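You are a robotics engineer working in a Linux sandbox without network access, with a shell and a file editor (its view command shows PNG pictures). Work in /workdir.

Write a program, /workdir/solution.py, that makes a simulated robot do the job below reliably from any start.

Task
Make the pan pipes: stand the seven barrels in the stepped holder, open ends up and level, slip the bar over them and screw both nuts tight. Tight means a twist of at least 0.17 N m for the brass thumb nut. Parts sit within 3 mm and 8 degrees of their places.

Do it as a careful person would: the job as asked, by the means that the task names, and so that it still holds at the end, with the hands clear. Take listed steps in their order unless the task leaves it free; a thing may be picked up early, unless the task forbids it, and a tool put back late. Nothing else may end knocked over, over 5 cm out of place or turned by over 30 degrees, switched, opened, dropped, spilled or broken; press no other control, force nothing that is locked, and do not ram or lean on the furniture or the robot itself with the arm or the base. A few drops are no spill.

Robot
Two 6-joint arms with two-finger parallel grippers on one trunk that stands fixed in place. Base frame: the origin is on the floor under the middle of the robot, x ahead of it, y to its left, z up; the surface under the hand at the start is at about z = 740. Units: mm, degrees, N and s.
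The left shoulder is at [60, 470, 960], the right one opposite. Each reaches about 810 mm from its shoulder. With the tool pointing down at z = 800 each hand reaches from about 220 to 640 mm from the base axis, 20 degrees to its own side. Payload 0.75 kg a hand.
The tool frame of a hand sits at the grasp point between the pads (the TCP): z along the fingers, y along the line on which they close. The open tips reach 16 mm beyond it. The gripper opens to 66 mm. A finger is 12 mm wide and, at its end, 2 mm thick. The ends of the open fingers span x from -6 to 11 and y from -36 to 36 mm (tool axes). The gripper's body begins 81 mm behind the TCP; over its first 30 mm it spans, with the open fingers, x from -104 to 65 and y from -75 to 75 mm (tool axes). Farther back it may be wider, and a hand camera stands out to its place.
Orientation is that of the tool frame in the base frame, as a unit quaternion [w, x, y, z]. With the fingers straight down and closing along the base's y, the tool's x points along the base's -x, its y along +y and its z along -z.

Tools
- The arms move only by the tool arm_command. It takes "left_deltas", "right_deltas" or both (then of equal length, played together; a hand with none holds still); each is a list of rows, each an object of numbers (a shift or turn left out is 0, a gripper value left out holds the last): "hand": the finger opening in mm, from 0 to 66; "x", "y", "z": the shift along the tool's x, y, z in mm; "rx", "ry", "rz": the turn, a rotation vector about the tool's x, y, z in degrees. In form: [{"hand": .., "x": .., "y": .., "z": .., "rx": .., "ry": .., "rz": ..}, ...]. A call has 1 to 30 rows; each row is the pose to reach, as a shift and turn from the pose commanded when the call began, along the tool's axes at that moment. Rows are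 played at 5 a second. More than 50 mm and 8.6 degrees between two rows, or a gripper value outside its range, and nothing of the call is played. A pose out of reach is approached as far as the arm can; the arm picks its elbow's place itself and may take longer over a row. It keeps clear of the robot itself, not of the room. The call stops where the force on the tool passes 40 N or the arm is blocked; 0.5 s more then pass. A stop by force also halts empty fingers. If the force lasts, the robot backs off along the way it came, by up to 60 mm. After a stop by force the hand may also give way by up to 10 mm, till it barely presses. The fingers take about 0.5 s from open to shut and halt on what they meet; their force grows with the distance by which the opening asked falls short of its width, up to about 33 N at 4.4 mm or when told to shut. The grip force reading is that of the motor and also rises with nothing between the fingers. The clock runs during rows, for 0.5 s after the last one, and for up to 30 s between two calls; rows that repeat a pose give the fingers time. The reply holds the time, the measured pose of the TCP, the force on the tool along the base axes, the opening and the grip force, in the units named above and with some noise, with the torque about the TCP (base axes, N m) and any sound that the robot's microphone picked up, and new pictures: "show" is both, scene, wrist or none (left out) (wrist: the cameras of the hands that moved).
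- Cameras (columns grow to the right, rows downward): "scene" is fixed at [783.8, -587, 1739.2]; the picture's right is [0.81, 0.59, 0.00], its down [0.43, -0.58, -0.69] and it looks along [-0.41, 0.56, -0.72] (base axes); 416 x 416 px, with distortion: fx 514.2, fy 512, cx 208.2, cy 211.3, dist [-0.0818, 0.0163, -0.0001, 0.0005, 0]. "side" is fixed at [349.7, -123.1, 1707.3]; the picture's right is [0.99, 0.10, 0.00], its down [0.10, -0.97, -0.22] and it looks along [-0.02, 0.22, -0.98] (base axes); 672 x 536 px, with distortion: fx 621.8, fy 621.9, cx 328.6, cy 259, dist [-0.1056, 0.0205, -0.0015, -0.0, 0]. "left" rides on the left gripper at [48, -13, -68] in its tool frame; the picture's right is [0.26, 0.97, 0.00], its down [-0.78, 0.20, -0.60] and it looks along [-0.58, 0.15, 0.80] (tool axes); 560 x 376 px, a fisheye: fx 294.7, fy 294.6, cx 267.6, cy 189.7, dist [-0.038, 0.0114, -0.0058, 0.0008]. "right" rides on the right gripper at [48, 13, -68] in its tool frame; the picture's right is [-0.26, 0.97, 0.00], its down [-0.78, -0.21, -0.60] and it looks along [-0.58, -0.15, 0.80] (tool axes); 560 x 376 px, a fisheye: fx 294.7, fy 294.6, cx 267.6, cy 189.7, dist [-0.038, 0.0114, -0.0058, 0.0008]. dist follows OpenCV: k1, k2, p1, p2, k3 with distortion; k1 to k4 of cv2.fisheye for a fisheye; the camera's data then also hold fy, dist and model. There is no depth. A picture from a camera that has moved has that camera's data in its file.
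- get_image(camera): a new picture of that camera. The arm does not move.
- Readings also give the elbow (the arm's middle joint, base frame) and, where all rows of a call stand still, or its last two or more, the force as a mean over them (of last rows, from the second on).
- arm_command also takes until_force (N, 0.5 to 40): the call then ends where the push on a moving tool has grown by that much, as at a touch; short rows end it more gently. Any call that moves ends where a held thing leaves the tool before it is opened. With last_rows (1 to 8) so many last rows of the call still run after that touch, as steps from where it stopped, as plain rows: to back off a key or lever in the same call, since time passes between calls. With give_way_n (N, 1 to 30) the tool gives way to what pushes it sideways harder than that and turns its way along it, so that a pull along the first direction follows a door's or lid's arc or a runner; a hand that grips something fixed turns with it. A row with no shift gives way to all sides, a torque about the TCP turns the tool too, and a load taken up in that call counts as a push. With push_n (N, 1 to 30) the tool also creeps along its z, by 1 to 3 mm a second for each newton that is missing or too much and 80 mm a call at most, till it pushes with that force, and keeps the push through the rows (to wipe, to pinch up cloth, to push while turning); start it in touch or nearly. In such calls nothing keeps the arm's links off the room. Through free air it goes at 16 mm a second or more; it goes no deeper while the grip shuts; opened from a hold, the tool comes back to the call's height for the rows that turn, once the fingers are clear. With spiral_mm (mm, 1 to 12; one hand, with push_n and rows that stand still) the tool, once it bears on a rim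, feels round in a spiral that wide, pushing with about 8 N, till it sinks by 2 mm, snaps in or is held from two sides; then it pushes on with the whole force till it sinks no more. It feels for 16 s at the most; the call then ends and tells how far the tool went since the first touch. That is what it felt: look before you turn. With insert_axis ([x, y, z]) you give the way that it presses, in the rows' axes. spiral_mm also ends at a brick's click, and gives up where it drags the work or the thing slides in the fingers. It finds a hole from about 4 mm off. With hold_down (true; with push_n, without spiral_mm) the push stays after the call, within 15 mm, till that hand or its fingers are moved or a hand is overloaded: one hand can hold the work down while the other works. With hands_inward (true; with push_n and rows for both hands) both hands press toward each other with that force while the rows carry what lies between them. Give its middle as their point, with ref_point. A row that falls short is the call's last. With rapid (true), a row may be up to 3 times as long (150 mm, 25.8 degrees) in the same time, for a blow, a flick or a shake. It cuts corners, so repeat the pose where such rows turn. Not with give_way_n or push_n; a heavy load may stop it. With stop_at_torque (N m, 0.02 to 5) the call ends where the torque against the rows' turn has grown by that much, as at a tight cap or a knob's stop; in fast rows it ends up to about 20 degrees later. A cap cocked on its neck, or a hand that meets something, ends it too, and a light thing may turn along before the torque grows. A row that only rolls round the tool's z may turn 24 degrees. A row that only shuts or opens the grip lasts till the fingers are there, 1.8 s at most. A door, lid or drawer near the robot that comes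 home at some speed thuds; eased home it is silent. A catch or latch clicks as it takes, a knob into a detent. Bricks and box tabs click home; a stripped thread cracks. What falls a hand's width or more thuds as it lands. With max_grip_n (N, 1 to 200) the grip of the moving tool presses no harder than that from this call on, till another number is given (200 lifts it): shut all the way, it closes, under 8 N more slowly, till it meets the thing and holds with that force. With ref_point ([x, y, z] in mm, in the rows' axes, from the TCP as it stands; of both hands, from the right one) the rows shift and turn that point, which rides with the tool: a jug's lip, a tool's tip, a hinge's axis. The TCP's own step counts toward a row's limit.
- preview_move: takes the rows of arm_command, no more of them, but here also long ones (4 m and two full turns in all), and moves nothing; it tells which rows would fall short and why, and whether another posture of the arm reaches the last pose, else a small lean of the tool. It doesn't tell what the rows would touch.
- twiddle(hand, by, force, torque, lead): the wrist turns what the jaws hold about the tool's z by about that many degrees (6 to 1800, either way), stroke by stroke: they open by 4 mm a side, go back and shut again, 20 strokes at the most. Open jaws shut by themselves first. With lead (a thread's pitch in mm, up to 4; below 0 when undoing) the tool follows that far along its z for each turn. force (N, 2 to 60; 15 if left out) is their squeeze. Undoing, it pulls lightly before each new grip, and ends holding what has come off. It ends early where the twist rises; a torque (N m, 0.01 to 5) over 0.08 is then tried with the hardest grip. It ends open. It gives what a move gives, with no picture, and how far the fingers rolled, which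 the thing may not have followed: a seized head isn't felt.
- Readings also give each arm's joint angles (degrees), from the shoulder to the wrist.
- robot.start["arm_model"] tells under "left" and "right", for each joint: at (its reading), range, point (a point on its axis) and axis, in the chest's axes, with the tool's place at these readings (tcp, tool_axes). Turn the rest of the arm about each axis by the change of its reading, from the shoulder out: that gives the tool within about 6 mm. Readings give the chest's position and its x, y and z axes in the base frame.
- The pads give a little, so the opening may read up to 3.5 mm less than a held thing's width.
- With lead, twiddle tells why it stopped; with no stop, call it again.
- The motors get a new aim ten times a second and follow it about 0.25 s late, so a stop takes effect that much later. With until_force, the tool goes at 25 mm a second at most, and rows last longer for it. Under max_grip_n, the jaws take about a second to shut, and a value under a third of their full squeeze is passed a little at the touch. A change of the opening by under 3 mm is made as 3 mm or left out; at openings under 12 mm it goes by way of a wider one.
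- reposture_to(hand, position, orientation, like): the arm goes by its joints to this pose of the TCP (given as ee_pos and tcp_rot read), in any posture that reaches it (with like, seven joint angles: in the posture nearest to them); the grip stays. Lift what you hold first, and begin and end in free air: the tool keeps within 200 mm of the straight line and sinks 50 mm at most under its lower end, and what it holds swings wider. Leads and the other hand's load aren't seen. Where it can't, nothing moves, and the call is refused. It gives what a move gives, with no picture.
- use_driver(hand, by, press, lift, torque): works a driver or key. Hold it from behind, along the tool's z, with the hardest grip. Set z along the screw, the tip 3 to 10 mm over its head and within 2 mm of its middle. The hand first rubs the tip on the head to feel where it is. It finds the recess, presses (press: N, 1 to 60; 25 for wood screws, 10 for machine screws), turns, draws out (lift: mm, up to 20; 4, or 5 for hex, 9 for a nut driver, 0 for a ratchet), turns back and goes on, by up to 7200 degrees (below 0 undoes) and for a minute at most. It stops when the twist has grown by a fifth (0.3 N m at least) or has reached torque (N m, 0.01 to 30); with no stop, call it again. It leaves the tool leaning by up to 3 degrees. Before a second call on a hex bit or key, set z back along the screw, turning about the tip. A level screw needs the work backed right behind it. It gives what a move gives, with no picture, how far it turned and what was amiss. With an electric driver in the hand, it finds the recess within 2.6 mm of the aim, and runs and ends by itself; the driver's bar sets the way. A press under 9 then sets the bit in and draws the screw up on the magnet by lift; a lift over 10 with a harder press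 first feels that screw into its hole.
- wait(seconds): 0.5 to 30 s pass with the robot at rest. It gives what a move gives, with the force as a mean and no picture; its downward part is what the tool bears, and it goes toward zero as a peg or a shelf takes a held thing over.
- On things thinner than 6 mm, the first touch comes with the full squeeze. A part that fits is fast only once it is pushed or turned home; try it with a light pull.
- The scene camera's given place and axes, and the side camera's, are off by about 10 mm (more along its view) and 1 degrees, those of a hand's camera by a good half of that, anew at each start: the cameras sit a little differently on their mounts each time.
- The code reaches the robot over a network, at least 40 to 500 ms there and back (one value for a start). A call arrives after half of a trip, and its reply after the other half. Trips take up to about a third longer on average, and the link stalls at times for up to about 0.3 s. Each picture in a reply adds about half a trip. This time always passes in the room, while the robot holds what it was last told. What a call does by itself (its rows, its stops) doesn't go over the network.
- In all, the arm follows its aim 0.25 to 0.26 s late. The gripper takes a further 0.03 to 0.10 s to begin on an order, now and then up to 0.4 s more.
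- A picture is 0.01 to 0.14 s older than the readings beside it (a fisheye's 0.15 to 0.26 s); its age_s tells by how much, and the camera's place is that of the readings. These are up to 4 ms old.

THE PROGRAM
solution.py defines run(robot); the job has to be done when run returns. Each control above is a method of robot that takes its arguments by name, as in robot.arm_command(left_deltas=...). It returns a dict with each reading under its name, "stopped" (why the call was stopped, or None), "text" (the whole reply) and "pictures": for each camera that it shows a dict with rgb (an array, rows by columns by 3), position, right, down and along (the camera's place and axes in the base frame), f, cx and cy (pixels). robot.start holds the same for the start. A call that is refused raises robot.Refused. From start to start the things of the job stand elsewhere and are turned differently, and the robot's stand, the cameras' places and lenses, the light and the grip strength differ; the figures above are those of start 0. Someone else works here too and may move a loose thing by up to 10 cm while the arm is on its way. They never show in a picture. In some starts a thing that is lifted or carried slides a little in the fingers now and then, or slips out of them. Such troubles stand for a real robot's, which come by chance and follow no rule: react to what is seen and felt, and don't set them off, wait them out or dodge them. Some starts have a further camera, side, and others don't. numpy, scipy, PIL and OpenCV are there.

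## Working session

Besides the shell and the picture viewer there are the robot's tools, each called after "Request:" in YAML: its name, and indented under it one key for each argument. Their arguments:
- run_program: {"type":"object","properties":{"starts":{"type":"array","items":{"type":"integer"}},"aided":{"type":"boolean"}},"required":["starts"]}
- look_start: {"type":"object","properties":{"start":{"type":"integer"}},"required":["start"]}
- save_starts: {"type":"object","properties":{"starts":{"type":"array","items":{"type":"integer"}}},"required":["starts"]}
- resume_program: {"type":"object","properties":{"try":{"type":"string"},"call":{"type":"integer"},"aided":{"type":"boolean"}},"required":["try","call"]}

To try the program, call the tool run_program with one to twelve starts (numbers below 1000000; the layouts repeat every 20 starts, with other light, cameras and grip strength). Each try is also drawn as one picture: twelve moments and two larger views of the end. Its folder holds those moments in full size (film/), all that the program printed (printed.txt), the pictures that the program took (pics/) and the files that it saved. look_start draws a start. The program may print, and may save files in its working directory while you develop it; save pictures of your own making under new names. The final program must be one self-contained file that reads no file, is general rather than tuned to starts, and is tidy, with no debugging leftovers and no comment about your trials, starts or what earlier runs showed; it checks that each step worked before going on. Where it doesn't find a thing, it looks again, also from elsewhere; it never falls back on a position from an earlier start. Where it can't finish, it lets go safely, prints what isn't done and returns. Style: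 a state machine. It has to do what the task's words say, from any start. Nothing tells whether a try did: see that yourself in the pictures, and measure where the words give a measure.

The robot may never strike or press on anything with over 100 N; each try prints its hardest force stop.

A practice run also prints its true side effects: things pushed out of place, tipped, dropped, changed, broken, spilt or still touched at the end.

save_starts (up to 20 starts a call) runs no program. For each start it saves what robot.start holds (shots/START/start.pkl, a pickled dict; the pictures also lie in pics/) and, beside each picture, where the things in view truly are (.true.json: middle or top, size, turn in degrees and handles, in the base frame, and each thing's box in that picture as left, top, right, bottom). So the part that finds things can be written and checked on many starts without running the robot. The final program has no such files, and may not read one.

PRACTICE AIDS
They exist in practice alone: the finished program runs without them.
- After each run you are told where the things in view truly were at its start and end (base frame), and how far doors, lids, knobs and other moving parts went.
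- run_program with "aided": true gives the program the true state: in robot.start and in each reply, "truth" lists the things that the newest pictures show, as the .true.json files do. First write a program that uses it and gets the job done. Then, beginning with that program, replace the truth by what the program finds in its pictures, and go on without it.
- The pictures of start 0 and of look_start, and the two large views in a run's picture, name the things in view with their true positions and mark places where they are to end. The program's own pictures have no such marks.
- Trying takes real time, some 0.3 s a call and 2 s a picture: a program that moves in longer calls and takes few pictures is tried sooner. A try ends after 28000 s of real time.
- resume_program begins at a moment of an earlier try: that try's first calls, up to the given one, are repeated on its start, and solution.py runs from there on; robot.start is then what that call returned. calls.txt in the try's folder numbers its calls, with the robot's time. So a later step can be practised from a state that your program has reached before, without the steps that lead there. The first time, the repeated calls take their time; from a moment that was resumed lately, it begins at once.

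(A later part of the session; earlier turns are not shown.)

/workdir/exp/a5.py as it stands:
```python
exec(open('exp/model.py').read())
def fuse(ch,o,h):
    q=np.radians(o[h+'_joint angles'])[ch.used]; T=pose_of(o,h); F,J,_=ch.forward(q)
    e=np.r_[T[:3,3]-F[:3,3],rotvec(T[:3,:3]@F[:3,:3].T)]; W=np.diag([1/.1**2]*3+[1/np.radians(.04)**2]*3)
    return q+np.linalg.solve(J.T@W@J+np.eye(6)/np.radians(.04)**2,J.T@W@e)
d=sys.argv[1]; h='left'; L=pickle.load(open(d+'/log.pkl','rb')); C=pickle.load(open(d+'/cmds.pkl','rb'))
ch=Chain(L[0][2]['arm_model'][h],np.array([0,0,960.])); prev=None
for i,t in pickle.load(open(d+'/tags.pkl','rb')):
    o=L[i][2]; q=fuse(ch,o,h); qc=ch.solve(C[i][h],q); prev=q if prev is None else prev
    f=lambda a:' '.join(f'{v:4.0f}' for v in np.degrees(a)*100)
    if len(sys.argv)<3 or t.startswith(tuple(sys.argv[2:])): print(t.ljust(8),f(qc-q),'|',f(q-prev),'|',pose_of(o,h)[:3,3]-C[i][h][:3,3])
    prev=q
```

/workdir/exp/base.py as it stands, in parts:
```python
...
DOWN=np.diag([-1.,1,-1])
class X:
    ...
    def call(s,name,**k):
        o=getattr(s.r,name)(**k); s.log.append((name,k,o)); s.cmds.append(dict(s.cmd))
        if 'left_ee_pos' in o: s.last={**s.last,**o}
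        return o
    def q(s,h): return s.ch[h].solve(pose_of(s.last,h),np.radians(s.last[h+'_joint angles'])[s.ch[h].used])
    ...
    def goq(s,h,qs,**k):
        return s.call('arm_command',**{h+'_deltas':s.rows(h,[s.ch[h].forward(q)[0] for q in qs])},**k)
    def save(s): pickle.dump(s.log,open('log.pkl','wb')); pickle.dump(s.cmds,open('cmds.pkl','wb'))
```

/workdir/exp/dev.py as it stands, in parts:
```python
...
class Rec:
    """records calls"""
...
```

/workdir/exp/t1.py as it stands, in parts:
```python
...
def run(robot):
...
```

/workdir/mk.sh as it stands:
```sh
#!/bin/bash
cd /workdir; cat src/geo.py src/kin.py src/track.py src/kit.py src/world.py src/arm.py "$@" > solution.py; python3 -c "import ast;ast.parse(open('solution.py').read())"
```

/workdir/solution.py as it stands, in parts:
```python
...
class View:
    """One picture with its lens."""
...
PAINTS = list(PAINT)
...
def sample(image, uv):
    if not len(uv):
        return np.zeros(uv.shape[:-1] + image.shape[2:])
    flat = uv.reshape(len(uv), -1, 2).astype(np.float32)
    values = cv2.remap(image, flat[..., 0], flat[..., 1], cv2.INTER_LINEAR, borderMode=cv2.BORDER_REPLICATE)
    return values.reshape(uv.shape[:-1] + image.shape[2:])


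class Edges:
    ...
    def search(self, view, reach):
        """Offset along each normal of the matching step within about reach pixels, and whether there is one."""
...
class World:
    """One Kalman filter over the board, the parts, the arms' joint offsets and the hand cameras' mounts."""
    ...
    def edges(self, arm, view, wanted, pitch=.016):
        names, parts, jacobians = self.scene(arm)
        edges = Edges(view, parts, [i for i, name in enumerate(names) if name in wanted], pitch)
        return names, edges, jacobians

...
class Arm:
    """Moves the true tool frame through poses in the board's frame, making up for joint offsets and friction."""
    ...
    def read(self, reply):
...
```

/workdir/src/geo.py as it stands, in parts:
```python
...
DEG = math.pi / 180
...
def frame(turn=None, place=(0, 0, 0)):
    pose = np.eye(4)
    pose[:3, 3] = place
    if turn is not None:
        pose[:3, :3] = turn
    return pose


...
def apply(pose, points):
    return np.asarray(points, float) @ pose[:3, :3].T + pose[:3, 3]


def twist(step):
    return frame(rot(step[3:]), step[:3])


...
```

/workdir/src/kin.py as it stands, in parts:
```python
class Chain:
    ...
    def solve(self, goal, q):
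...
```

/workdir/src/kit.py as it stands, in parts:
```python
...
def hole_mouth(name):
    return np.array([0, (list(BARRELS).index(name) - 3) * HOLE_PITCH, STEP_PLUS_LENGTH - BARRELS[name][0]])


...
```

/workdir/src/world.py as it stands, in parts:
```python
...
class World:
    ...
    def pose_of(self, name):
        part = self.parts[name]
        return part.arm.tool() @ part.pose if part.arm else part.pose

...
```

View /workdir/runs/008_start3/film.png

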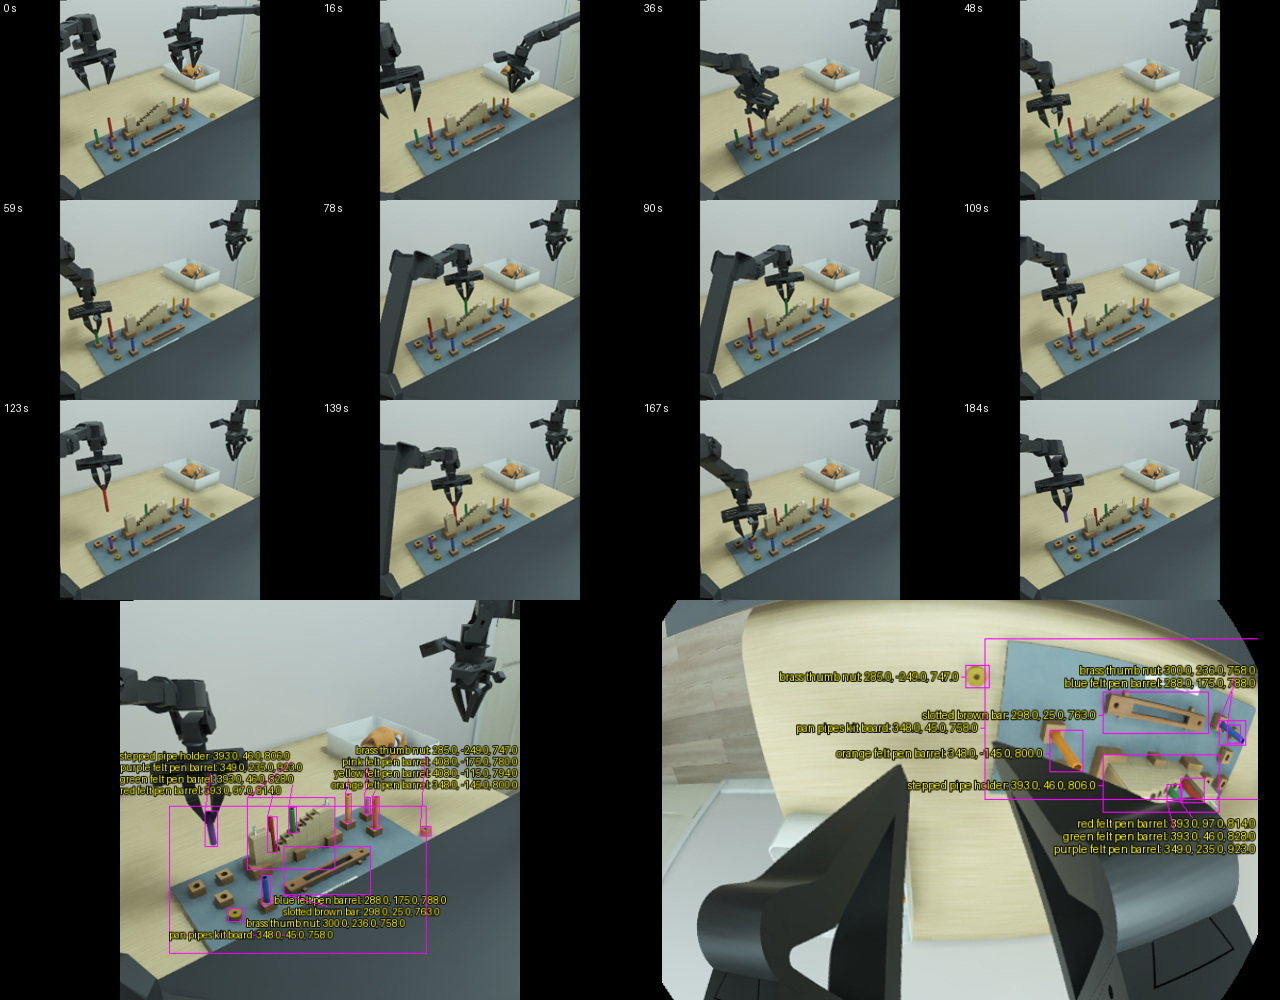

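```bash
cd /workdir; R=runs/008_start3; python3 up.py v/a.png 0.8 $R/o0012_left.jpg $R/o0025_left.jpg $R/o0046_left.jpg $R/o0060_left.jpg c=2; cat up.py | head -20; ls v | head
```

```text
import sys, cv2, numpy as np
# usage: up.py out scale file[:x0,y0,x1,y1] ...
out=sys.argv[1]; s=float(sys.argv[2]); ims=[]
cols=None
for a in sys.argv[3:]:
    if a.startswith('c='): cols=int(a[2:]); continue
    f,*b=a.split(':'); im=cv2.imread(f)
    if b:
        x0,y0,x1,y1=map(int,b[0].split(',')); im=im[y0:y1,x0:x1]
    ims.append(cv2.resize(im,None,fx=s,fy=s,interpolation=cv2.INTER_CUBIC if s>=1 else cv2.INTER_AREA))
cols=cols or len(ims)
h=max(i.shape[0] for i in ims); w=max(i.shape[1] for i in ims)
if cols>=len(ims):
    o=np.hstack([np.pad(i,((0,h-i.shape[0]),(0,2),(0,0))) for i in ims])
else:
    rows=(len(ims)+cols-1)//cols
    o=np.zeros((rows*(h+2),cols*(w+2),3),np.uint8)
    for k,i in enumerate(ims):
        r,c=divmod(k,cols); o[r*(h+2):r*(h+2)+i.shape[0],c*(w+2):c*(w+2)+i.shape[1]]=i
cv2.imwrite(out,o)
a.png
b.png
t_002_start0_0_left.png
t_002_start0_0_right.png
t_002_start0_10_left.png
t_002_start0_11_left.png
t_002_start0_12_left.png
t_002_start0_13_left.png
t_002_start0_14_left.png
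t_002_start0_15_left.png
```

View /workdir/v/a.png

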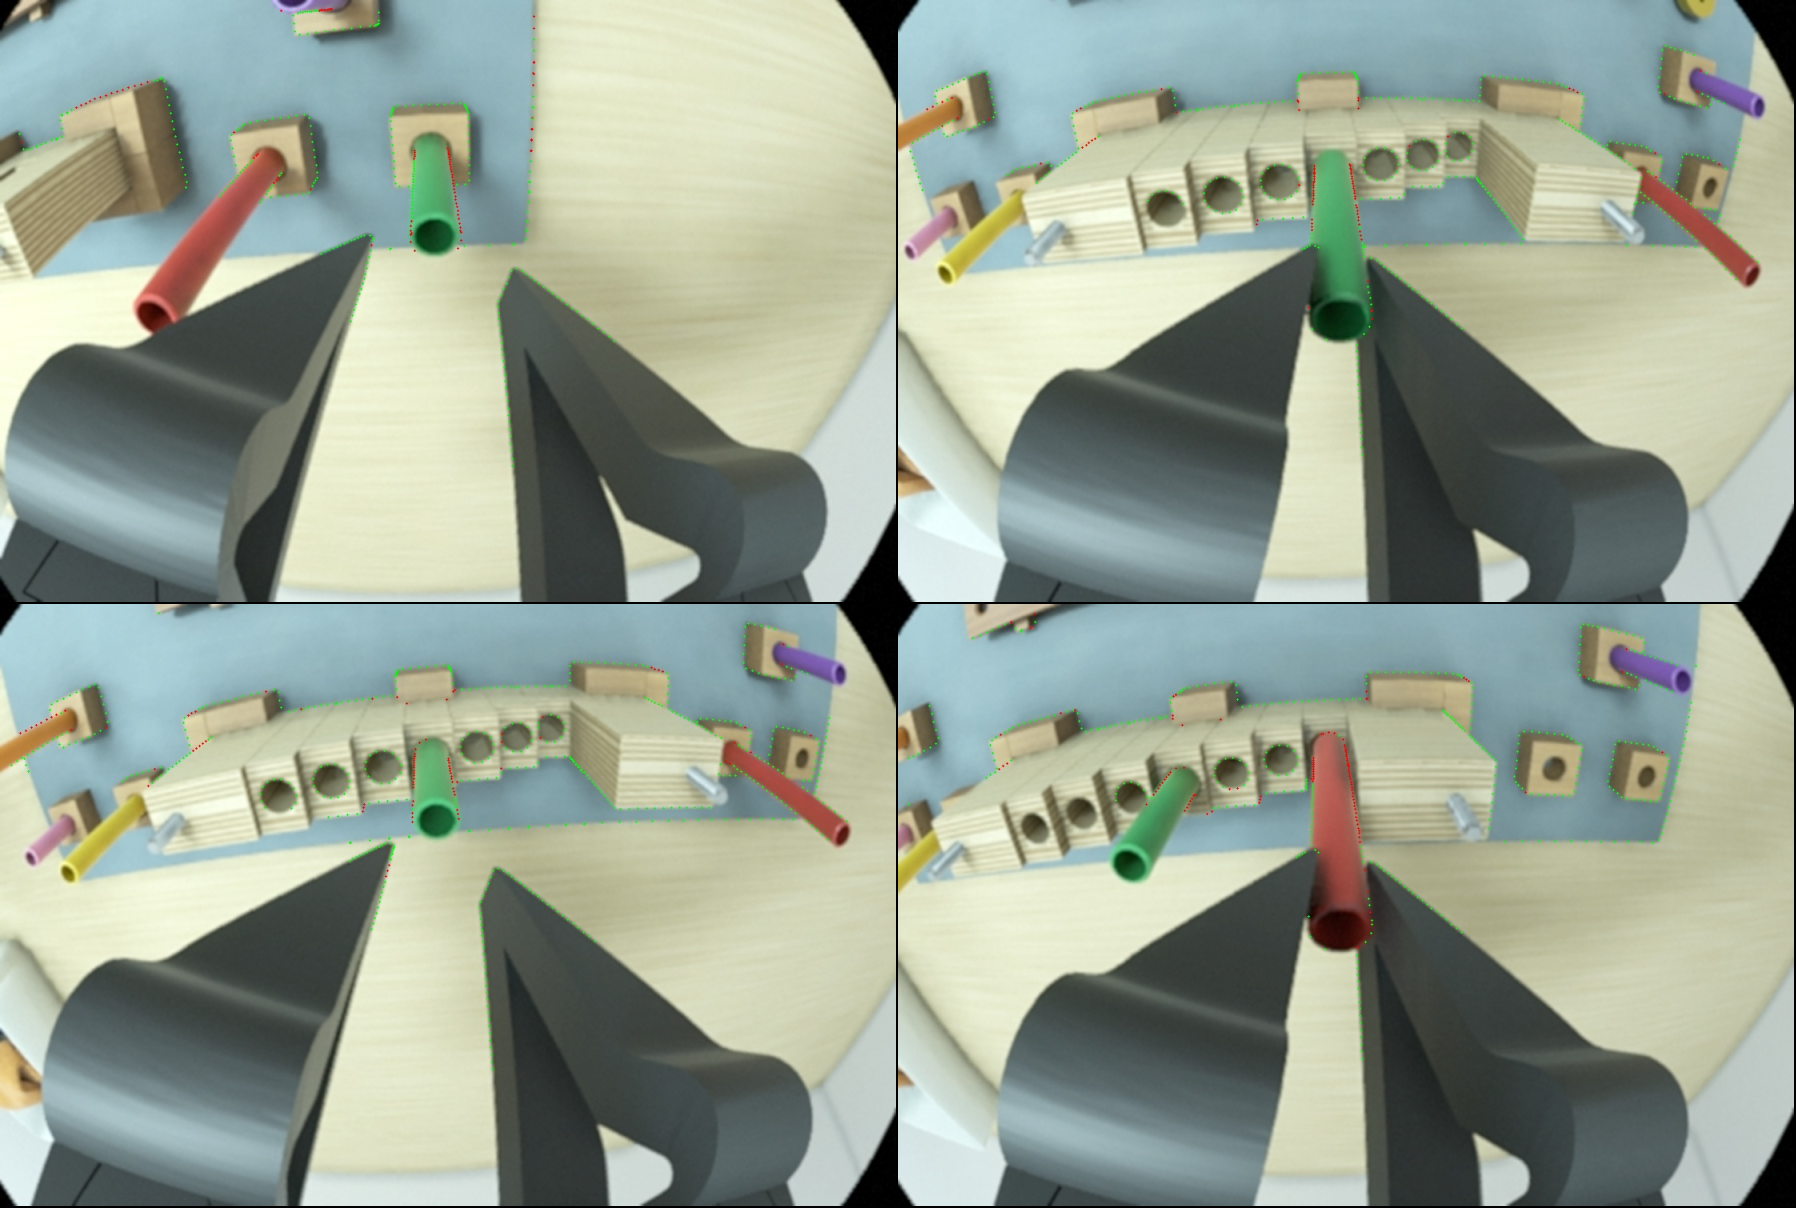

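```bash
cd /workdir; cat >> exp/dev.py <<'E'
Arm.__getstate__=lambda s:{k:v for k,v in vars(s).items() if k not in('robot','view','reply')}
_obs2=World.observe
SNAP=[]
def observe2(s,arm,view,wanted,rounds=3):
    b=pickle.dumps((s,arm)); r=_obs2(s,arm,view,wanted,rounds)
    SNAP.append(dict(n=len(arm.robot.log)-1,side=arm.side,wanted=list(wanted),before=b,after=pickle.dumps((s,arm)))); return r
World.observe=observe2
_dump=Rec.dump
def dump(s): _dump(s); pickle.dump(SNAP,open('snaps.pkl','wb'))
Rec.dump=dump
E
cat > exp/replay.py <<'E'
import sys,pickle,os
d=os.path.abspath(sys.argv[1]); L=pickle.load(open(d+'/log.pkl','rb'))
exec(open(sys.argv[2] if len(sys.argv)>2 else '/workdir/solution.py').read())
os.chdir('/workdir/tmp')
class Fake:
    Refused=type('Refused',(Exception,),{}); start=L[0][2]; i=0
    def __getattr__(s,name):
        def f(**k):
            s.i+=1; assert L[s.i][0]==name; return L[s.i][2]
        return f
run(Fake())
E
./mk.sh exp/dev.py exp/t1.py; python3 exp/replay.py runs/008_start3 2>&1 | tail -3; cp tmp/snaps.pkl runs/008_start3/
cat > exp/lib.py <<'E'
import sys,pickle,os
for f in ('geo','kin','track','kit','world','arm'): exec(open(f'/workdir/src/{f}.py').read())
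np.set_printoptions(suppress=True,precision=2,linewidth=200)
import __main__
def load(d):
    L=pickle.load(open(d+'/log.pkl','rb')); S=pickle.load(open(d+'/snaps.pkl','rb'))
    for s in S: s['view']=View(L[s['n']][2]['pictures'][s['side']])
    return L,S
def P(T): return f'{T[:3,3]} z{T[:3,2]*57.3}'
E
cat > tmp/b1.py <<'E'
exec(open('/workdir/exp/lib.py').read())
L,S=load('/workdir/runs/008_start3')
for s in S:
    if s['n'] in (12,25,60,96):
        w,a=pickle.loads(s['after']); v=s['view']; name={12:'green',25:'green',60:'red',96:'purple'}[s['n']]
        names,E,_=w.edges(a,v,[name]); off,ok=E.search(v,np.full(len(E.point),4.))
        print(s['n'],name)
        for i in range(0,len(off),9):
            prof=sample(v.rgb,(E.pixel[i]+E.normal[i]*np.arange(-4,5)[:,None])[None])[0].astype(int)
            print(E.pixel[i].round(),PAINTS[E.paints[i,0]],PAINTS[E.paints[i,1]],off[i].round(1),ok[i],' '.join('%d,%d,%d'%tuple(p) for p in prof))
E
python3 tmp/b1.py
```

```text
  File "<string>", line 674, in swing
  File "<string>", line 139, in forward
TypeError: unsupported operand type(s) for -: 'NoneType' and 'float'
12 green
[286. 155.] table green 3.5 False 174,177,139 177,180,142 180,183,146 182,186,150 181,188,153 164,181,144 133,165,123 96,145,98 62,123,74
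[280.  96.] green block 2.2 False 80,131,80 87,131,82 97,132,86 97,122,82 77,90,55 71,72,42 99,92,61 127,116,82 138,126,90
[282. 110.] green block 0.1 False 69,130,83 74,129,86 80,128,89 87,122,88 90,108,78 90,93,64 94,86,56 97,86,56 100,87,57
[285. 129.] green board -1.9 True 66,125,81 72,128,88 84,133,100 95,139,116 100,138,128 98,132,132 97,128,134 96,127,134 96,126,133
[259.  96.] block green -2.7 True 165,153,110 140,132,91 113,116,74 101,123,77 99,143,92 95,156,99 87,159,98 80,158,95 76,157,93
[258. 110.] block green -0.2 True 175,161,116 174,164,118 165,169,121 147,174,122 119,173,117 93,170,109 81,169,104 74,167,100 72,166,97
[257. 128.] board green -0.3 True 106,140,149 104,143,147 99,148,141 93,157,135 84,164,125 73,165,112 67,164,103 65,163,98 63,161,95
25 green
[291. 208.] finger green 0.0 True 42,47,39 41,48,38 37,50,37 30,54,35 24,61,34 18,64,33 11,59,27 6,50,20 4,45,18
[283. 106.] green ply -0.6 False 74,136,84 82,137,87 92,140,92 98,136,92 93,120,82 90,104,72 98,104,76 109,110,84 111,110,83
[285. 119.] green ply -0.7 False 71,135,82 76,134,84 84,135,87 94,134,90 97,124,86 93,108,76 94,99,72 99,99,75 102,101,77
[287. 137.] green board -1.1 True 61,126,76 65,126,79 73,127,86 82,130,97 89,131,108 91,126,116 90,120,120 91,118,123 91,118,125
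[291. 160.] green table -0.6 True 51,111,67 56,110,69 63,110,72 79,116,81 101,127,93 118,133,101 124,131,101 127,131,101 131,133,103
[260. 106.] ply green -0.2 False 55,57,40 58,63,44 62,73,49 73,97,63 85,125,80 87,140,87 81,144,86 74,144,84 71,146,83
[259. 119.] ply green -4.7 False 91,94,71 63,70,48 62,76,52 77,105,71 91,137,90 95,155,98 87,159,96 79,157,92 74,156,90
[258. 143.] board green 0.9 True 103,138,145 104,139,145 103,140,140 104,145,132 103,152,120 93,151,103 79,148,90 70,145,83 65,145,81
60 red
[287. 214.] finger red -2.8 True 46,47,37 54,53,41 66,60,46 71,55,41 71,42,31 64,26,18 54,13,8 47,7,4 43,6,3
[269.  80.] ply red -1.5 True 146,149,121 146,147,120 135,129,104 128,107,86 131,92,74 138,83,68 144,79,67 147,79,67 150,80,67
[280.  96.] red ply -2.0 False 110,69,59 104,70,58 99,73,60 97,78,64 96,84,67 92,84,67 88,82,66 87,84,67 95,94,75
[282. 109.] red ply 4.7 False 109,63,53 102,65,53 97,68,55 93,72,58 88,74,59 81,71,56 75,69,53 79,74,56 101,98,74
[285. 126.] red ply -2.0 True 136,74,61 135,80,65 138,92,74 140,104,84 131,105,84 105,89,67 91,83,60 108,105,82 132,132,105
[288. 148.] red ply -1.2 True 132,69,57 132,74,61 132,82,67 132,93,76 127,100,82 116,102,83 105,101,83 102,104,86 102,106,88
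[296. 197.] red finger 0.1 True 77,23,18 79,25,21 75,24,20 67,24,20 56,25,22 44,25,23 36,26,24 31,26,25 30,26,25
[259. 107.] ply red -5.0 False 74,75,57 56,54,41 67,56,45 97,71,59 133,87,74 158,96,82 167,93,78 166,87,73 165,82,69
[258. 123.] board red -0.4 True 87,113,121 91,114,120 102,113,117 122,111,111 143,107,100 155,97,87 160,88,76 161,82,69 161,78,66
[258. 144.] board red 0.3 True 110,142,149 113,141,148 120,138,144 133,132,134 144,117,113 151,98,90 154,83,72 155,75,63 155,70,59
96 purple
[285. 217.] table purple -0.0 True 148,151,123 164,167,138 165,168,142 142,144,125 95,94,88 46,42,49 21,14,32 16,7,30 15,6,30
[276. 106.] board purple 2.8 True 108,142,149 108,141,148 107,140,147 107,140,147 108,139,147 109,135,149 109,125,150 105,109,147 103,94,147
[283. 118.] purple board -1.6 False 109,94,138 112,101,137 116,110,139 118,119,140 115,123,135 108,121,125 104,115,111 114,117,100 138,132,103
[290. 160.] purple board -1.5 True 98,85,113 103,93,115 112,107,121 120,124,131 125,140,142 120,142,143 109,135,138 101,129,133 101,129,135
[295. 191.] purple finger -0.9 True 54,48,63 55,49,61 50,46,55 39,36,44 28,28,33 24,26,28 23,25,27 21,22,27 20,21,26
[258. 126.] board purple -5.0 False 67,67,55 45,49,48 46,50,63 69,67,98 101,90,142 125,106,176 131,107,190 129,101,191 126,97,188
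[257. 143.] board purple 0.2 True 114,148,155 114,147,156 117,145,161 123,139,169 126,126,177 126,111,180 123,99,181 122,94,182 121,91,182
```

```bash
cd /workdir; cat > tmp/b2.py <<'E'
exec(open('/workdir/exp/lib.py').read())
L,S=load('/workdir/runs/008_start3')
def trace(n0,n1,name):
    s=[s for s in S if s['n']<=n0][-1]; w,a=pickle.loads(s['after']); a.read(L[s['n']][2])
    for n in range(s['n']+1,n1):
        r=L[n][1]['left_deltas'][-1]; a.aim=a.aim@twist(np.array([r[k] for k in('x','y','z','rx','ry','rz')])*[1,1,1,DEG,DEG,DEG]); q0=a.q; a.read(L[n][2])
        qc=a.chain.solve(a.aim,a.q); f=lambda a:' '.join(f'{v:4.0f}' for v in np.degrees(a)*100)
        print(n,len(L[n][1]['left_deltas']),f(qc-a.q),'|',f(a.q-q0),'|',w.pose_of(name)[:3,3]-apply(w.pose_of('holder'),hole_mouth(name)))
    print('sag',f(a.sag))
trace(25,45,'green'); trace(60,80,'red')
E
python3 tmp/b2.py
```

```text
26 1  -24 -127  -51   38    6  -12 |   -2  -25   -4  -26  -18    1 | [ 0.84 -0.35  1.78]
27 1   31  -86   44   34   -9   -1 |    1   -9    7   -9   14  -11 | [0.62 0.6  2.22]
28 1   39   15  -19   27  -23   -9 |    3   -0  -35   -3   13    1 | [ 1.33 -0.49  4.02]
29 1   26   19   40   34    5   -5 |   14    5    7   -9  -18   -4 | [ 0.87 -1.3   3.19]
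30 1    2   10   29   30    7   -8 |   -1   -3   31   -6   -3    0 | [0.17 0.13 1.81]
31 1   17   -2  -32   28  -13    1 |    2   10   -1   -4   18   -9 | [-0.5   0.97  0.93]
32 1   21   -4   11   23  -55   -1 |   -1   13  -80    1   43   -6 | [ 0.85 -0.6   3.81]
33 1   22    8   49   33  -10   -4 |    1   15   -5  -10   -2   -4 | [ 1.16 -0.41  2.67]
34 1   36    2   45   26  -14    1 |    3    6    7   -1    4   -9 | [0.54 0.01 1.8 ]
35 1   30  -41   62   21  -68   -8 |    1   24  -36    3   56    0 | [-0.5   0.9   1.39]
36 1   14   -1  -16   23  -10   -9 |    3   16  -55   -2   -3    1 | [ 1.09 -1.41  2.65]
37 1    9 -105   81   25  -47    3 |   -2    4  -11   -2   38  -13 | [ 0.47 -0.2   2.88]
38 1   23   20   -2   37  -11  -13 |   -2   -3   -1  -13   -1    6 | [1.2  0.15 3.17]
39 1   41    5   26   21  -32    2 |    2   14   -9    3   21  -16 | [0.37 0.66 2.28]
40 5  -50 -201  159   72  -94  -30 |   -1  -18   96   33 -138  -76 | [ 0.34 -1.74 -1.06]
41 5  -32 -144   70   62  -24  -51 |  -18  -44  122   10 -117  -51 | [ 1.27 -0.95 -3.19]
42 6  -23  -27  113   45  -69  -13 |   -9   48    2   17  -17  -70 | [ 0.95 -0.47 -7.89]
43 7  -21  -42   98   53  -46  -43 |   -2   23   68   -8  -99  -28 | [  1.61  -0.35 -13.62]
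44 1  -21  -43   96   53  -46  -44 |    0    1    2    0   -0    0 | [  1.51  -0.26 -13.8 ]
sag    8  -68   -5   18   -4  -27
61 1  -31   21   -6   19  -27  -22 |   -1   48  -80   12   16   -7 | [ 0.35 -1.3   2.54]
62 1  -35  -31   55   20    3  -10 |   -2    2    3   -1  -13  -12 | [ 0.84 -1.49  2.2 ]
63 1  -32 -114   38   20   -9    3 |   -3   -2   32    0   12  -12 | [-0.79  0.73  0.78]
64 1  -16  -43   17   20  -37   14 |  -16    1  -74   -0   28  -18 | [ 2.56 -0.87  4.39]
65 1   34   38   53   22   -7   -4 |   -2    7   16   -2   -4   -1 | [2.01 0.1  2.98]
66 1   34   35   51   22   -0   -5 |    1    1    6    0   -6    1 | [1.86 0.06 2.58]
67 1   35  -23   56   18  -49    7 |   -2    2    2    4   49  -12 | [-0.08  2.11  2.31]
68 1   29  -19   52   23  -83   -6 |    4   78 -130   -4   73    2 | [1.53 0.19 1.99]
69 1   31  -86   58   21  -49   -6 |    1    2   -2    2   39    0 | [0.07 1.57 2.  ]
70 1   27   39  -48   28   11   -8 |    3   10  -19   -7  -21    2 | [1.55 0.07 2.02]
71 1   30  -98   60   25  -15   -8 |    0    4   -3    2   22   -0 | [0.71 0.77 1.86]
72 1   16   19   14   35  -16  -10 |   13    8    9   -9    6    2 | [-0.58  1.19  0.73]
73 1   -7  -28   32   32  -53   -9 |   -0    4  -92   -2   43   -1 | [ 1.99 -1.48  4.96]
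74 1    0  -11   73   28  -33   -9 |   -1   64   -6    3   23   -1 | [ 0.14  0.48 -0.31]
75 4  -11 -156   91   43  -22  -10 |    1 -129  271   -4 -302  -30 | [ 1.51 -0.87 -2.72]
76 4  -21 -127  111   49  -65  -23 |    2  -10    8   -5   -4  -36 | [ 1.54 -0.79 -2.21]
77 8  -22    4   52   18  -17    4 |  -14   -2   95   30 -109  -74 | [ 0.88 -0.58 -6.79]
78 8   -1   22   63    4  -10   -5 |   -3   70   33   -4  -83   -0 | [  1.19  -0.21 -14.62]
79 1   -0   20   62    4  -10   -5 |   -1    1    1   -0   -1   -0 | [  1.18  -0.1  -14.8 ]
sag   -1  -38   -8   25   -2  -23
```

```bash
cd /workdir; cat > exp/e7.py <<'E'
def run(robot):
    x=X(robot); h='left'; tags=[]
    def tag(t): tags.append((len(x.log)-1,t))
    try:
        x.cmd[h]=frame(DOWN,[430,130,920]); o=x.call('reposture_to',hand=h,position=[430,130,920],orientation=[0,0,1,0],like=x.last[h+'_joint angles']); tag('repost')
        q0=x.ch[h].solve(x.cmd[h],x.q(h))
        x.call('wait',seconds=30); tag('wait')
        for j,a in ((1,.4),(2,.25),(0,.15),(5,.2),(4,.08)):
            for s in (1,-1,1,-1,0): x.goq(h,[q0+np.radians(np.eye(6)[j]*a*s)]); tag(f'j{j+1}')
        for s in (1,-1,1,-1,0): x.goq(h,[q0+np.radians(np.array([0,.3,-.3,0,0,0])*s)]); tag(f'j23')
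        for j,a in ((2,.1),(1,.15),(4,.06)):
            for k in list(range(1,13))+list(range(11,-1,-1)): x.goq(h,[q0+np.radians(np.eye(6)[j]*a*k)]); tag(f'st{j+1}')
    finally:
        x.save(); pickle.dump(tags,open('tags.pkl','wb'))
E
cat old/geo.py old/kin.py exp/base.py exp/e7.py > solution.py; sed -i "s#/workdir/src/#/workdir/old/#" exp/model.py
```

```text
(no output)
```

Request:
run_program:
  starts: [3]

```text
start 3: the program ran to its end; ended at 131 s after 104 calls; force stops 0; side effects: none; picture: runs/009_start3/film.png
truly, at the start (base frame, mm): red felt pen barrel middle [408.0, 205.0, 806.0], turned -90.0 degrees; orange felt pen barrel middle [348.0, -145.0, 800.0], turned -90.0 degrees; yellow felt pen barrel middle [408.0, -115.0, 794.0], turned -90.0 degrees; green felt pen barrel middle [408.0, 265.0, 792.0], turned -90.0 degrees; blue felt pen barrel middle [288.0, 175.0, 788.0], turned -90.0 degrees; purple felt pen barrel middle [348.0, 235.0, 784.0], turned -90.0 degrees; pink felt pen barrel middle [408.0, -175.0, 780.0], turned -90.0 degrees; slotted brown bar middle [298.0, 25.0, 763.0], turned -90.0 degrees; brass thumb nut middle [300.0, 236.0, 758.0], turned -54.0 degrees; brass thumb nut middle [285.0, -249.0, 747.0], turned 85.0 degrees; stepped pipe holder middle [393.0, 45.0, 806.0], turned -90.0 degrees; pan pipes kit board middle [348.0, 45.0, 758.0], turned -90.0 degrees
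truly, at the end (base frame, mm): red felt pen barrel middle [408.0, 205.0, 806.0], turned -90.0 degrees; orange felt pen barrel middle [348.0, -145.0, 800.0], turned -90.0 degrees; yellow felt pen barrel middle [408.0, -115.0, 794.0], turned -90.0 degrees; green felt pen barrel middle [408.0, 265.0, 792.0], turned -90.0 degrees; blue felt pen barrel middle [288.0, 175.0, 788.0], turned -90.0 degrees; purple felt pen barrel middle [348.0, 235.0, 784.0], turned -90.0 degrees; pink felt pen barrel middle [408.0, -175.0, 780.0], turned -90.0 degrees; slotted brown bar middle [298.0, 25.0, 763.0], turned -90.0 degrees; brass thumb nut middle [300.0, 236.0, 758.0], turned -54.0 degrees; brass thumb nut middle [285.0, -249.0, 747.0], turned 85.0 degrees; stepped pipe holder middle [393.0, 45.0, 806.0], turned -90.0 degrees; pan pipes kit board middle [348.0, 45.0, 758.0], turned -90.0 degrees
```

```bash
cd /workdir; python3 exp/a5.py runs/009_start3 | tr -s ' '
```

```text
repost 11 -33 -116 6 -13 33 | 0 0 0 0 0 0 | [-3.7 5. -8.7]
wait 2 -74 -52 2 -9 24 | 9 41 -64 4 -4 9 | [-2.3 2.5 -9.1]
j2 1 -37 -53 5 14 23 | 1 3 0 -3 -24 1 | [-1.49 1.8 -5.89]
j2 4 -136 -49 3 -25 24 | -3 19 -4 2 39 -2 | [ -2.7 3.18 -14.31]
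j2 3 -56 -49 11 3 12 | 1 -0 -0 -8 -28 12 | [-1.49 2.2 -7.29]
j2 -2 -137 -39 4 -24 11 | 4 2 -10 6 27 1 | [ -2.7 2.48 -14.01]
j2 -1 -94 -40 -4 -23 12 | -1 -3 1 9 -1 -1 | [ -2.7 2.2 -10.3]
j3 -0 -94 -31 -9 19 13 | -0 -0 16 4 -42 -1 | [-1.35 0.82 -9.82]
j3 -1 -96 -82 -4 4 12 | 1 1 0 -4 15 1 | [ -3.34 2.77 -12.48]
j3 2 -95 -54 -7 -11 14 | -3 -1 22 2 15 -2 | [ -2.75 2.52 -11.02]
j3 0 -95 -103 5 -10 11 | 2 0 -1 -12 -1 2 | [ -4.24 4.17 -13.58]
j3 0 -95 -76 5 14 12 | -0 -0 -2 0 -24 -0 | [ -2.6 2.7 -12.1]
j1 16 -94 -77 5 14 12 | -1 -0 1 -0 0 -0 | [ -1.71 3.77 -12.1 ]
j1 -15 -92 -81 5 18 12 | 1 -2 4 0 -4 0 | [ -3.59 1.83 -12.1 ]
j1 15 -93 -81 5 19 12 | 0 1 0 0 -1 -0 | [ -1.81 3.77 -12.2 ]
j1 -15 -93 -81 5 19 12 | 0 0 0 0 0 0 | [ -3.59 1.83 -12.2 ]
j1 0 -92 -81 5 18 12 | -0 -1 -0 -0 1 0 | [ -2.7 2.8 -12.1]
j6 1 -93 -80 5 19 32 | -1 0 -1 -0 -0 -0 | [ -2.6 2.8 -12.1]
j6 1 -93 -77 9 16 -9 | 1 0 -3 -4 2 1 | [ -2.5 2.8 -12. ]
j6 1 -95 -72 5 16 32 | -1 2 -4 4 0 -1 | [ -2.5 2.7 -12. ]
j6 2 -95 -72 5 17 -8 | -1 0 -1 -0 -0 -0 | [ -2.4 2.7 -12. ]
j6 2 -94 -75 5 21 12 | 0 -1 3 0 -5 0 | [ -2.4 2.7 -12. ]
j5 1 -96 -71 9 22 11 | 1 2 -4 -4 7 1 | [ -2.19 2.51 -12. ]
j5 -1 -95 -71 13 6 10 | 1 -1 -0 -4 1 1 | [ -2.61 2.89 -11.9 ]
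j5 -1 -95 -71 13 22 10 | 0 0 0 0 0 0 | [ -2.19 2.51 -11.9 ]
j5 -0 -95 -69 14 6 10 | -1 -0 -1 -0 0 -0 | [ -2.51 2.89 -11.8 ]
j5 -0 -95 -69 14 14 10 | 0 0 0 0 0 0 | [ -2.3 2.7 -11.8]
j23 -1 -65 -98 13 13 10 | 1 -0 -1 0 0 0 | [ -3.16 3.39 -10.6 ]
j23 -1 -125 -37 13 8 10 | -0 0 -1 -0 6 -0 | [ -1.54 1.91 -12.79]
j23 -0 -67 -92 14 5 10 | -1 2 -5 -0 3 -0 | [ -3.16 3.49 -10.5 ]
j23 -0 -127 -32 14 5 10 | 0 0 0 0 0 0 | [ -1.44 1.91 -12.69]
j23 0 -95 -64 13 27 11 | -0 -1 3 0 -22 -0 | [ -1.7 2.2 -11.6]
st3 1 -97 -54 10 25 12 | -1 2 -1 3 2 -1 | [ -1.36 1.89 -11.19]
st3 2 -96 -75 10 48 12 | -0 -1 31 -0 -23 -0 | [ -1.52 2.08 -12.18]
st3 1 -96 -64 12 11 6 | 0 -1 -1 -2 37 5 | [ -2.08 2.67 -11.57]
st3 1 -96 -54 12 11 6 | 0 0 0 0 0 0 | [ -1.74 2.35 -11.06]
st3 0 -95 -44 16 14 5 | 1 -0 0 -4 -3 1 | [ -1.3 2.04 -10.55]
st3 1 -95 -37 12 16 6 | -1 -0 3 4 -2 -1 | [ -1.06 1.73 -10.14]
st3 0 -95 -36 12 26 6 | 1 0 9 0 -10 0 | [ -0.82 1.41 -10.14]
st3 -2 -96 -29 16 -13 4 | 2 1 3 -4 40 2 | [-1.67 2.1 -9.83]
st3 -1 -98 -18 16 -12 5 | -1 1 -1 -0 -1 -0 | [-1.23 1.78 -9.43]
st3 -1 -97 -11 16 5 5 | 0 -1 3 0 -18 -0 | [-0.59 1.16 -9.02]
st3 -3 -96 -41 15 26 3 | 2 -1 39 0 -21 1 | [ -1.24 1.45 -10.42]
st3 -4 -99 -27 16 -3 3 | 1 2 -3 -0 29 0 | [-1.5 1.63 -9.92]
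st3 -4 -99 -37 16 -3 3 | 0 0 0 0 0 0 | [ -1.84 1.95 -10.42]
st3 -4 -97 -51 16 -23 3 | -0 -2 4 -0 20 -0 | [ -2.89 2.96 -10.92]
st3 -3 -98 -57 13 -31 4 | -1 1 -4 3 8 -1 | [ -3.23 3.28 -11.33]
st3 -2 -98 -63 -7 6 1 | -0 -0 -4 20 -37 3 | [ -2.87 2. -11.63]
st3 -3 -97 -70 -7 -5 1 | 1 -1 -3 0 11 0 | [ -3.52 2.51 -11.94]
st3 0 -99 -58 -7 -11 2 | -3 1 -21 -1 6 -1 | [ -3.06 2.53 -11.54]
st3 2 -99 -58 -10 -24 3 | -2 1 -10 3 13 -1 | [ -3.3 2.84 -11.55]
st3 -3 -100 -66 3 -8 5 | 4 1 -2 -13 -17 -2 | [ -3.14 2.75 -11.96]
st3 -2 -98 -77 3 -3 6 | -1 -2 1 0 -5 -0 | [ -3.38 3.07 -12.37]
st3 -3 -100 -60 2 -26 5 | 1 2 -27 1 23 1 | [ -3.52 2.98 -11.68]
st3 -3 -100 -50 2 -33 5 | -1 1 -20 0 7 -0 | [ -3.36 2.89 -11.29]
st3 -3 -103 -58 11 3 5 | -0 3 -3 -8 -36 1 | [ -2.4 2.4 -11.9]
st2 -1 -90 -59 14 26 5 | -1 2 1 -4 -23 -0 | [ -1.62 2.03 -10.88]
st2 -2 -72 -59 15 5 4 | 0 -3 1 -0 21 0 | [-2.14 2.45 -9.27]
st2 -2 -57 -59 15 5 4 | 0 0 0 0 0 0 | [-2.06 2.38 -7.95]
st2 -3 -44 -60 14 25 4 | 1 2 1 1 -20 0 | [-1.57 1.8 -6.94]
st2 -1 -66 -60 12 -26 5 | -1 37 -1 2 52 -1 | [-2.98 3.22 -8.73]
st2 -1 -56 -57 16 5 5 | 0 4 -3 -3 -31 1 | [-1.89 2.33 -7.71]
st2 -0 -43 -55 12 10 6 | -1 2 -2 4 -5 -1 | [-1.6 2.05 -6.5 ]
st2 -0 -28 -58 12 28 6 | 0 0 3 0 -18 -0 | [-1.2 1.66 -5.39]
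st2 -2 -37 -60 12 4 5 | 2 24 1 -0 24 1 | [-2.1 2.27 -6.17]
st2 -3 -26 -61 16 4 4 | 1 4 1 -4 0 1 | [-2. 2.28 -5.26]
st2 -3 -27 -62 16 33 4 | 0 16 2 0 -30 0 | [-1.4 1.68 -5.45]
st2 -2 -27 -60 13 6 4 | -1 15 -2 3 27 -1 | [-1.99 2.18 -5.34]
st2 -3 -57 -59 13 -2 4 | 1 15 -1 0 8 1 | [-2.5 2.48 -7.85]
st2 -3 -74 -56 11 -12 -1 | -1 2 -3 1 11 5 | [-2.7 2.68 -9.16]
st2 -1 -86 -56 -7 -14 7 | -2 -2 1 19 2 -8 | [ -3.2 2.47 -10.27]
st2 0 -103 -54 -10 -22 8 | -1 1 -2 3 8 -1 | [ -3.4 2.66 -11.59]
st2 1 -116 -53 -5 -2 13 | -1 -2 -1 -6 -21 -6 | [ -2.7 2.45 -12.7 ]
st2 2 -131 -52 -5 -1 13 | -1 0 -1 -0 -0 -0 | [ -2.69 2.53 -14.01]
st2 3 -150 -39 -5 -45 8 | -1 3 -13 1 43 5 | [ -3.48 3.32 -14.93]
st2 -2 -162 -38 12 -15 10 | 5 -2 -1 -17 -30 -2 | [ -2.67 2.8 -16.04]
st2 -2 -176 -38 12 -16 10 | 0 -1 -0 -0 1 -0 | [ -2.76 2.88 -17.25]
st2 -1 -188 -37 -2 7 12 | -0 -4 -1 14 -22 -2 | [ -2.44 1.95 -18.27]
st2 -0 -202 -36 -6 -3 13 | -1 -0 -1 3 10 -1 | [ -2.72 2.23 -19.48]
st2 -1 -203 -39 -6 -16 12 | 1 -14 3 0 13 1 | [ -3.3 2.6 -19.7]
st5 -1 -202 -39 -6 -11 12 | -0 -2 -0 0 1 0 | [ -3.15 2.46 -19.5 ]
st5 -1 -200 -37 -6 -6 12 | -1 -1 -1 -0 1 -0 | [ -2.89 2.32 -19.3 ]
st5 -1 -197 -39 -6 0 12 | 0 -4 2 -0 -0 0 | [ -2.74 2.18 -19.1 ]
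st5 1 -194 -40 -9 7 14 | -2 -3 1 3 -1 -1 | [ -2.58 2.13 -18.9 ]
st5 1 -178 -47 -6 16 13 | -0 -16 7 -4 -3 0 | [ -2.33 2.09 -17.9 ]
st5 3 -176 -51 -9 29 14 | -1 -2 4 4 -7 -1 | [ -2.18 1.95 -17.9 ]
st5 -0 -174 -54 3 8 11 | 3 -2 2 -12 27 3 | [ -2.62 2.51 -17.81]
st5 -0 -174 -49 3 10 11 | 0 0 -5 0 4 0 | [ -2.47 2.37 -17.61]
st5 0 -172 -48 -1 17 12 | -1 -2 -0 4 -2 -1 | [ -2.31 2.13 -17.41]
st5 -1 -168 -51 3 27 11 | 1 -4 3 -3 -3 1 | [ -2.16 1.99 -17.31]
st5 -1 -168 -51 3 32 11 | -0 -1 -0 -0 1 0 | [ -2.01 1.84 -17.21]
st5 -1 -166 -57 3 47 11 | 0 -2 6 0 -9 0 | [ -1.75 1.6 -17.32]
st5 -2 -164 -58 2 40 11 | 1 -1 1 0 1 0 | [ -2.01 1.74 -17.21]
st5 -2 -164 -57 2 34 11 | -0 -1 -0 -0 1 0 | [ -2.16 1.89 -17.11]
st5 -3 -162 -58 6 30 10 | 1 -2 1 -3 -2 1 | [ -2.31 2.03 -17.01]
st5 -3 -158 -61 6 24 10 | 1 -3 3 0 -0 0 | [ -2.57 2.17 -16.91]
st5 -3 -158 -61 6 17 10 | -0 -1 -0 -0 1 0 | [ -2.72 2.31 -16.81]
st5 -2 -155 -62 3 12 5 | -1 -3 1 2 -1 4 | [ -2.88 2.55 -16.6 ]
st5 -3 -154 -61 3 6 5 | 1 -0 -1 0 0 0 | [ -3.03 2.59 -16.5 ]
st5 -2 -153 -59 3 -1 5 | -1 -1 -1 -0 1 -0 | [ -3.08 2.73 -16.3 ]
st5 -2 -155 -53 4 -22 5 | -0 2 -6 -0 16 0 | [ -3.44 3.08 -16.1 ]
st5 -5 -154 -50 6 -25 4 | 3 -1 -3 -3 -3 2 | [ -3.49 2.92 -15.9 ]
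st5 -5 -153 -48 6 -32 4 | 0 -1 -2 0 0 0 | [ -3.55 2.96 -15.7 ]
st5 -3 -149 -48 -7 15 6 | -2 -4 -0 13 -53 -3 | [ -2.5 1.7 -15.4]
```

```bash
cd /workdir; cat > exp/e7.py <<'E'
def run(robot):
    x=X(robot); h='left'; tags=[]
    def tag(t): tags.append((len(x.log)-1,t))
    try:
        x.cmd[h]=frame(DOWN,[430,130,920]); o=x.call('reposture_to',hand=h,position=[430,130,920],orientation=[0,0,1,0],like=x.last[h+'_joint angles']); tag('repost')
        q0=x.ch[h].solve(x.cmd[h],x.q(h)); n=0
        x.call('wait',seconds=10); tag('wait')
        for j,a,m in ((2,.1,10),(1,.15,10),(4,.06,8)):
            for k in list(range(1,m+1))+list(range(m-1,-1,-1)):
                n+=1; x.goq(h,[q0+np.radians(np.eye(6)[j]*a*k+np.eye(6)[5]*.6*(-1)**n)]); tag(f'st{j+1}')
    finally:
        x.save(); pickle.dump(tags,open('tags.pkl','wb'))
E
cat old/geo.py old/kin.py exp/base.py exp/e7.py > solution.py
```

```text
(no output)
```

Request:
run_program:
  starts: [3]

```text
start 3: the program ran to its end; ended at 66 s after 58 calls; force stops 0; side effects: none; picture: runs/010_start3/film.png
truly, at the start (base frame, mm): red felt pen barrel middle [408.0, 205.0, 806.0], turned -90.0 degrees; orange felt pen barrel middle [348.0, -145.0, 800.0], turned -90.0 degrees; yellow felt pen barrel middle [408.0, -115.0, 794.0], turned -90.0 degrees; green felt pen barrel middle [408.0, 265.0, 792.0], turned -90.0 degrees; blue felt pen barrel middle [288.0, 175.0, 788.0], turned -90.0 degrees; purple felt pen barrel middle [348.0, 235.0, 784.0], turned -90.0 degrees; pink felt pen barrel middle [408.0, -175.0, 780.0], turned -90.0 degrees; slotted brown bar middle [298.0, 25.0, 763.0], turned -90.0 degrees; brass thumb nut middle [300.0, 236.0, 758.0], turned -54.0 degrees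; brass thumb nut middle [285.0, -249.0, 747.0], turned 85.0 degrees; stepped pipe holder middle [393.0, 45.0, 806.0], turned -90.0 degrees; pan pipes kit board middle [348.0, 45.0, 758.0], turned -90.0 degrees
truly, at the end (base frame, mm): red felt pen barrel middle [408.0, 205.0, 806.0], turned -90.0 degrees; orange felt pen barrel middle [348.0, -145.0, 800.0], turned -90.0 degrees; yellow felt pen barrel middle [408.0, -115.0, 794.0], turned -90.0 degrees; green felt pen barrel middle [408.0, 265.0, 792.0], turned -90.0 degrees; blue felt pen barrel middle [288.0, 175.0, 788.0], turned -90.0 degrees; purple felt pen barrel middle [348.0, 235.0, 784.0], turned -90.0 degrees; pink felt pen barrel middle [408.0, -175.0, 780.0], turned -90.0 degrees; slotted brown bar middle [298.0, 25.0, 763.0], turned -90.0 degrees; brass thumb nut middle [300.0, 236.0, 758.0], turned -54.0 degrees; brass thumb nut middle [285.0, -249.0, 747.0], turned 85.0 degrees; stepped pipe holder middle [393.0, 45.0, 806.0], turned -90.0 degrees; pan pipes kit board middle [348.0, 45.0, 758.0], turned -90.0 degrees
```

```bash
cd /workdir; python3 exp/a5.py runs/010_start3 | tr -s ' ' | cut -d'|' -f1,2
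```

```text
repost 11 -33 -116 6 -13 33 | 0 0 0 0 0 0 
wait 7 -56 -72 6 -11 26 | 4 24 -44 0 -2 7 
st3 6 -56 -63 9 23 -24 | 1 -0 1 -3 -34 -10 
st3 6 -57 -53 9 15 -6 | -0 1 -0 -0 9 101 
st3 6 -60 -40 9 2 -68 | 0 3 -3 -0 13 -58 
st3 5 -62 -26 10 -15 25 | 1 1 -4 -1 17 27 
st3 4 -60 -25 9 6 -36 | 1 -2 9 1 -21 -58 
st3 6 -80 -15 9 -29 42 | -1 20 0 -0 35 42 
st3 4 -81 -8 10 -23 -47 | 1 1 3 -1 -6 -32 
st3 5 -82 2 9 -22 31 | -1 1 0 1 -1 43 
st3 1 -86 -18 9 -2 -38 | 4 4 29 -1 -20 -52 
st3 1 -85 -28 10 -1 34 | 1 -0 20 -0 -1 48 
st3 2 -85 -57 15 16 -60 | -1 -1 20 -6 -16 -26 
st3 1 -83 -76 -9 28 46 | 1 -1 8 24 -12 14 
st3 2 -83 -86 -1 27 -26 | -0 -0 1 -8 0 -48 
st3 1 -87 -77 2 1 3 | 0 4 -19 -3 27 91 
st3 2 -86 -87 7 -3 -48 | -1 -0 -0 -5 3 -69 
st3 -0 -89 -77 17 7 28 | 2 3 -20 -10 -10 44 
st3 1 -87 -53 -7 -8 1 | -1 -2 -33 24 15 -93 
st3 1 -87 -61 -4 -4 41 | 0 -0 -2 -3 -3 81 
st3 -1 -90 -67 5 -14 -60 | 2 3 -4 -9 9 -20 
st3 1 -93 -76 5 38 24 | -2 3 -1 -0 -52 36 
st2 1 -78 -57 6 -19 -16 | -0 -0 -19 -1 57 -80 
st2 1 -63 -57 5 12 24 | 0 0 0 1 -31 80 
st2 1 -48 -59 6 11 -27 | -0 -0 2 -0 0 -69 
st2 1 -36 -58 5 13 13 | -0 3 -1 1 -2 80 
st2 2 -66 -57 3 -23 -37 | -1 46 -1 2 36 -70 
st2 2 -52 -58 10 30 40 | 1 1 1 -6 -53 44 
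st2 0 -39 -57 11 19 -28 | 1 2 -0 -1 11 -53 
st2 1 -45 -58 11 -16 29 | -1 21 1 0 35 64 
st2 1 -55 -58 -9 -24 -9 | 0 25 -0 20 8 -82 
st2 2 -42 -66 -9 25 48 | -1 3 8 -1 -49 63 
st2 2 -58 -68 -10 26 -56 | -0 1 1 1 -1 -16 
st2 -1 -71 -69 -7 2 51 | 3 -3 2 -3 24 13 
st2 3 -86 -70 -9 12 -19 | -4 1 1 3 -9 -50 
st2 0 -101 -71 1 11 18 | 3 -1 1 -11 0 83 
st2 1 -117 -70 4 -12 -48 | -1 2 -1 -3 24 -54 
st2 1 -132 -67 9 -12 34 | -0 -1 -2 -5 -0 38 
st2 -0 -146 -66 -4 -28 -5 | 1 -1 -1 13 16 -81 
st2 -1 -158 -68 8 -18 34 | 0 -3 2 -11 -10 82 
st2 -0 -171 -67 -6 -10 1 | -0 -2 -1 13 -8 -87 
st2 -1 -186 -61 7 -27 23 | 1 0 -6 -13 16 98 
st5 0 -184 -62 -6 -10 -21 | -1 -3 0 14 -10 -77 
st5 0 -182 -57 3 -8 2 | -0 -1 -4 -9 3 97 
st5 -0 -172 -62 -8 22 -42 | 1 -11 5 11 -23 -75 
st5 -1 -173 -56 -5 -2 35 | 0 2 -6 -2 29 43 
st5 -2 -169 -62 7 -15 -39 | 1 -5 6 -13 19 -46 
st5 -2 -167 -60 -6 3 45 | 0 -1 -2 13 -12 36 
st5 -3 -166 -59 -6 7 -27 | 1 -2 -0 1 1 -47 
st5 -2 -163 -57 -7 -13 2 | -1 -3 -3 1 26 90 
st5 -4 -164 -54 12 1 -67 | 3 1 -2 -18 -20 -50 
st5 -5 -163 -50 -4 -19 38 | 0 -1 -4 16 14 15 
st5 0 -159 -54 4 7 -64 | -5 -4 4 -8 -33 -18 
st5 -2 -159 -50 -16 -13 51 | 2 0 -4 20 14 5 
st5 -2 -157 -49 -2 14 -38 | -0 -3 -1 -14 -33 -31 
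st5 -2 -154 -53 7 10 55 | 0 -3 4 -9 -3 28 
st5 -1 -152 -54 -11 6 -26 | -0 -2 1 17 -1 -39 
st5 -1 -154 -48 -7 -12 25 | -1 2 -6 -4 12 69 
```

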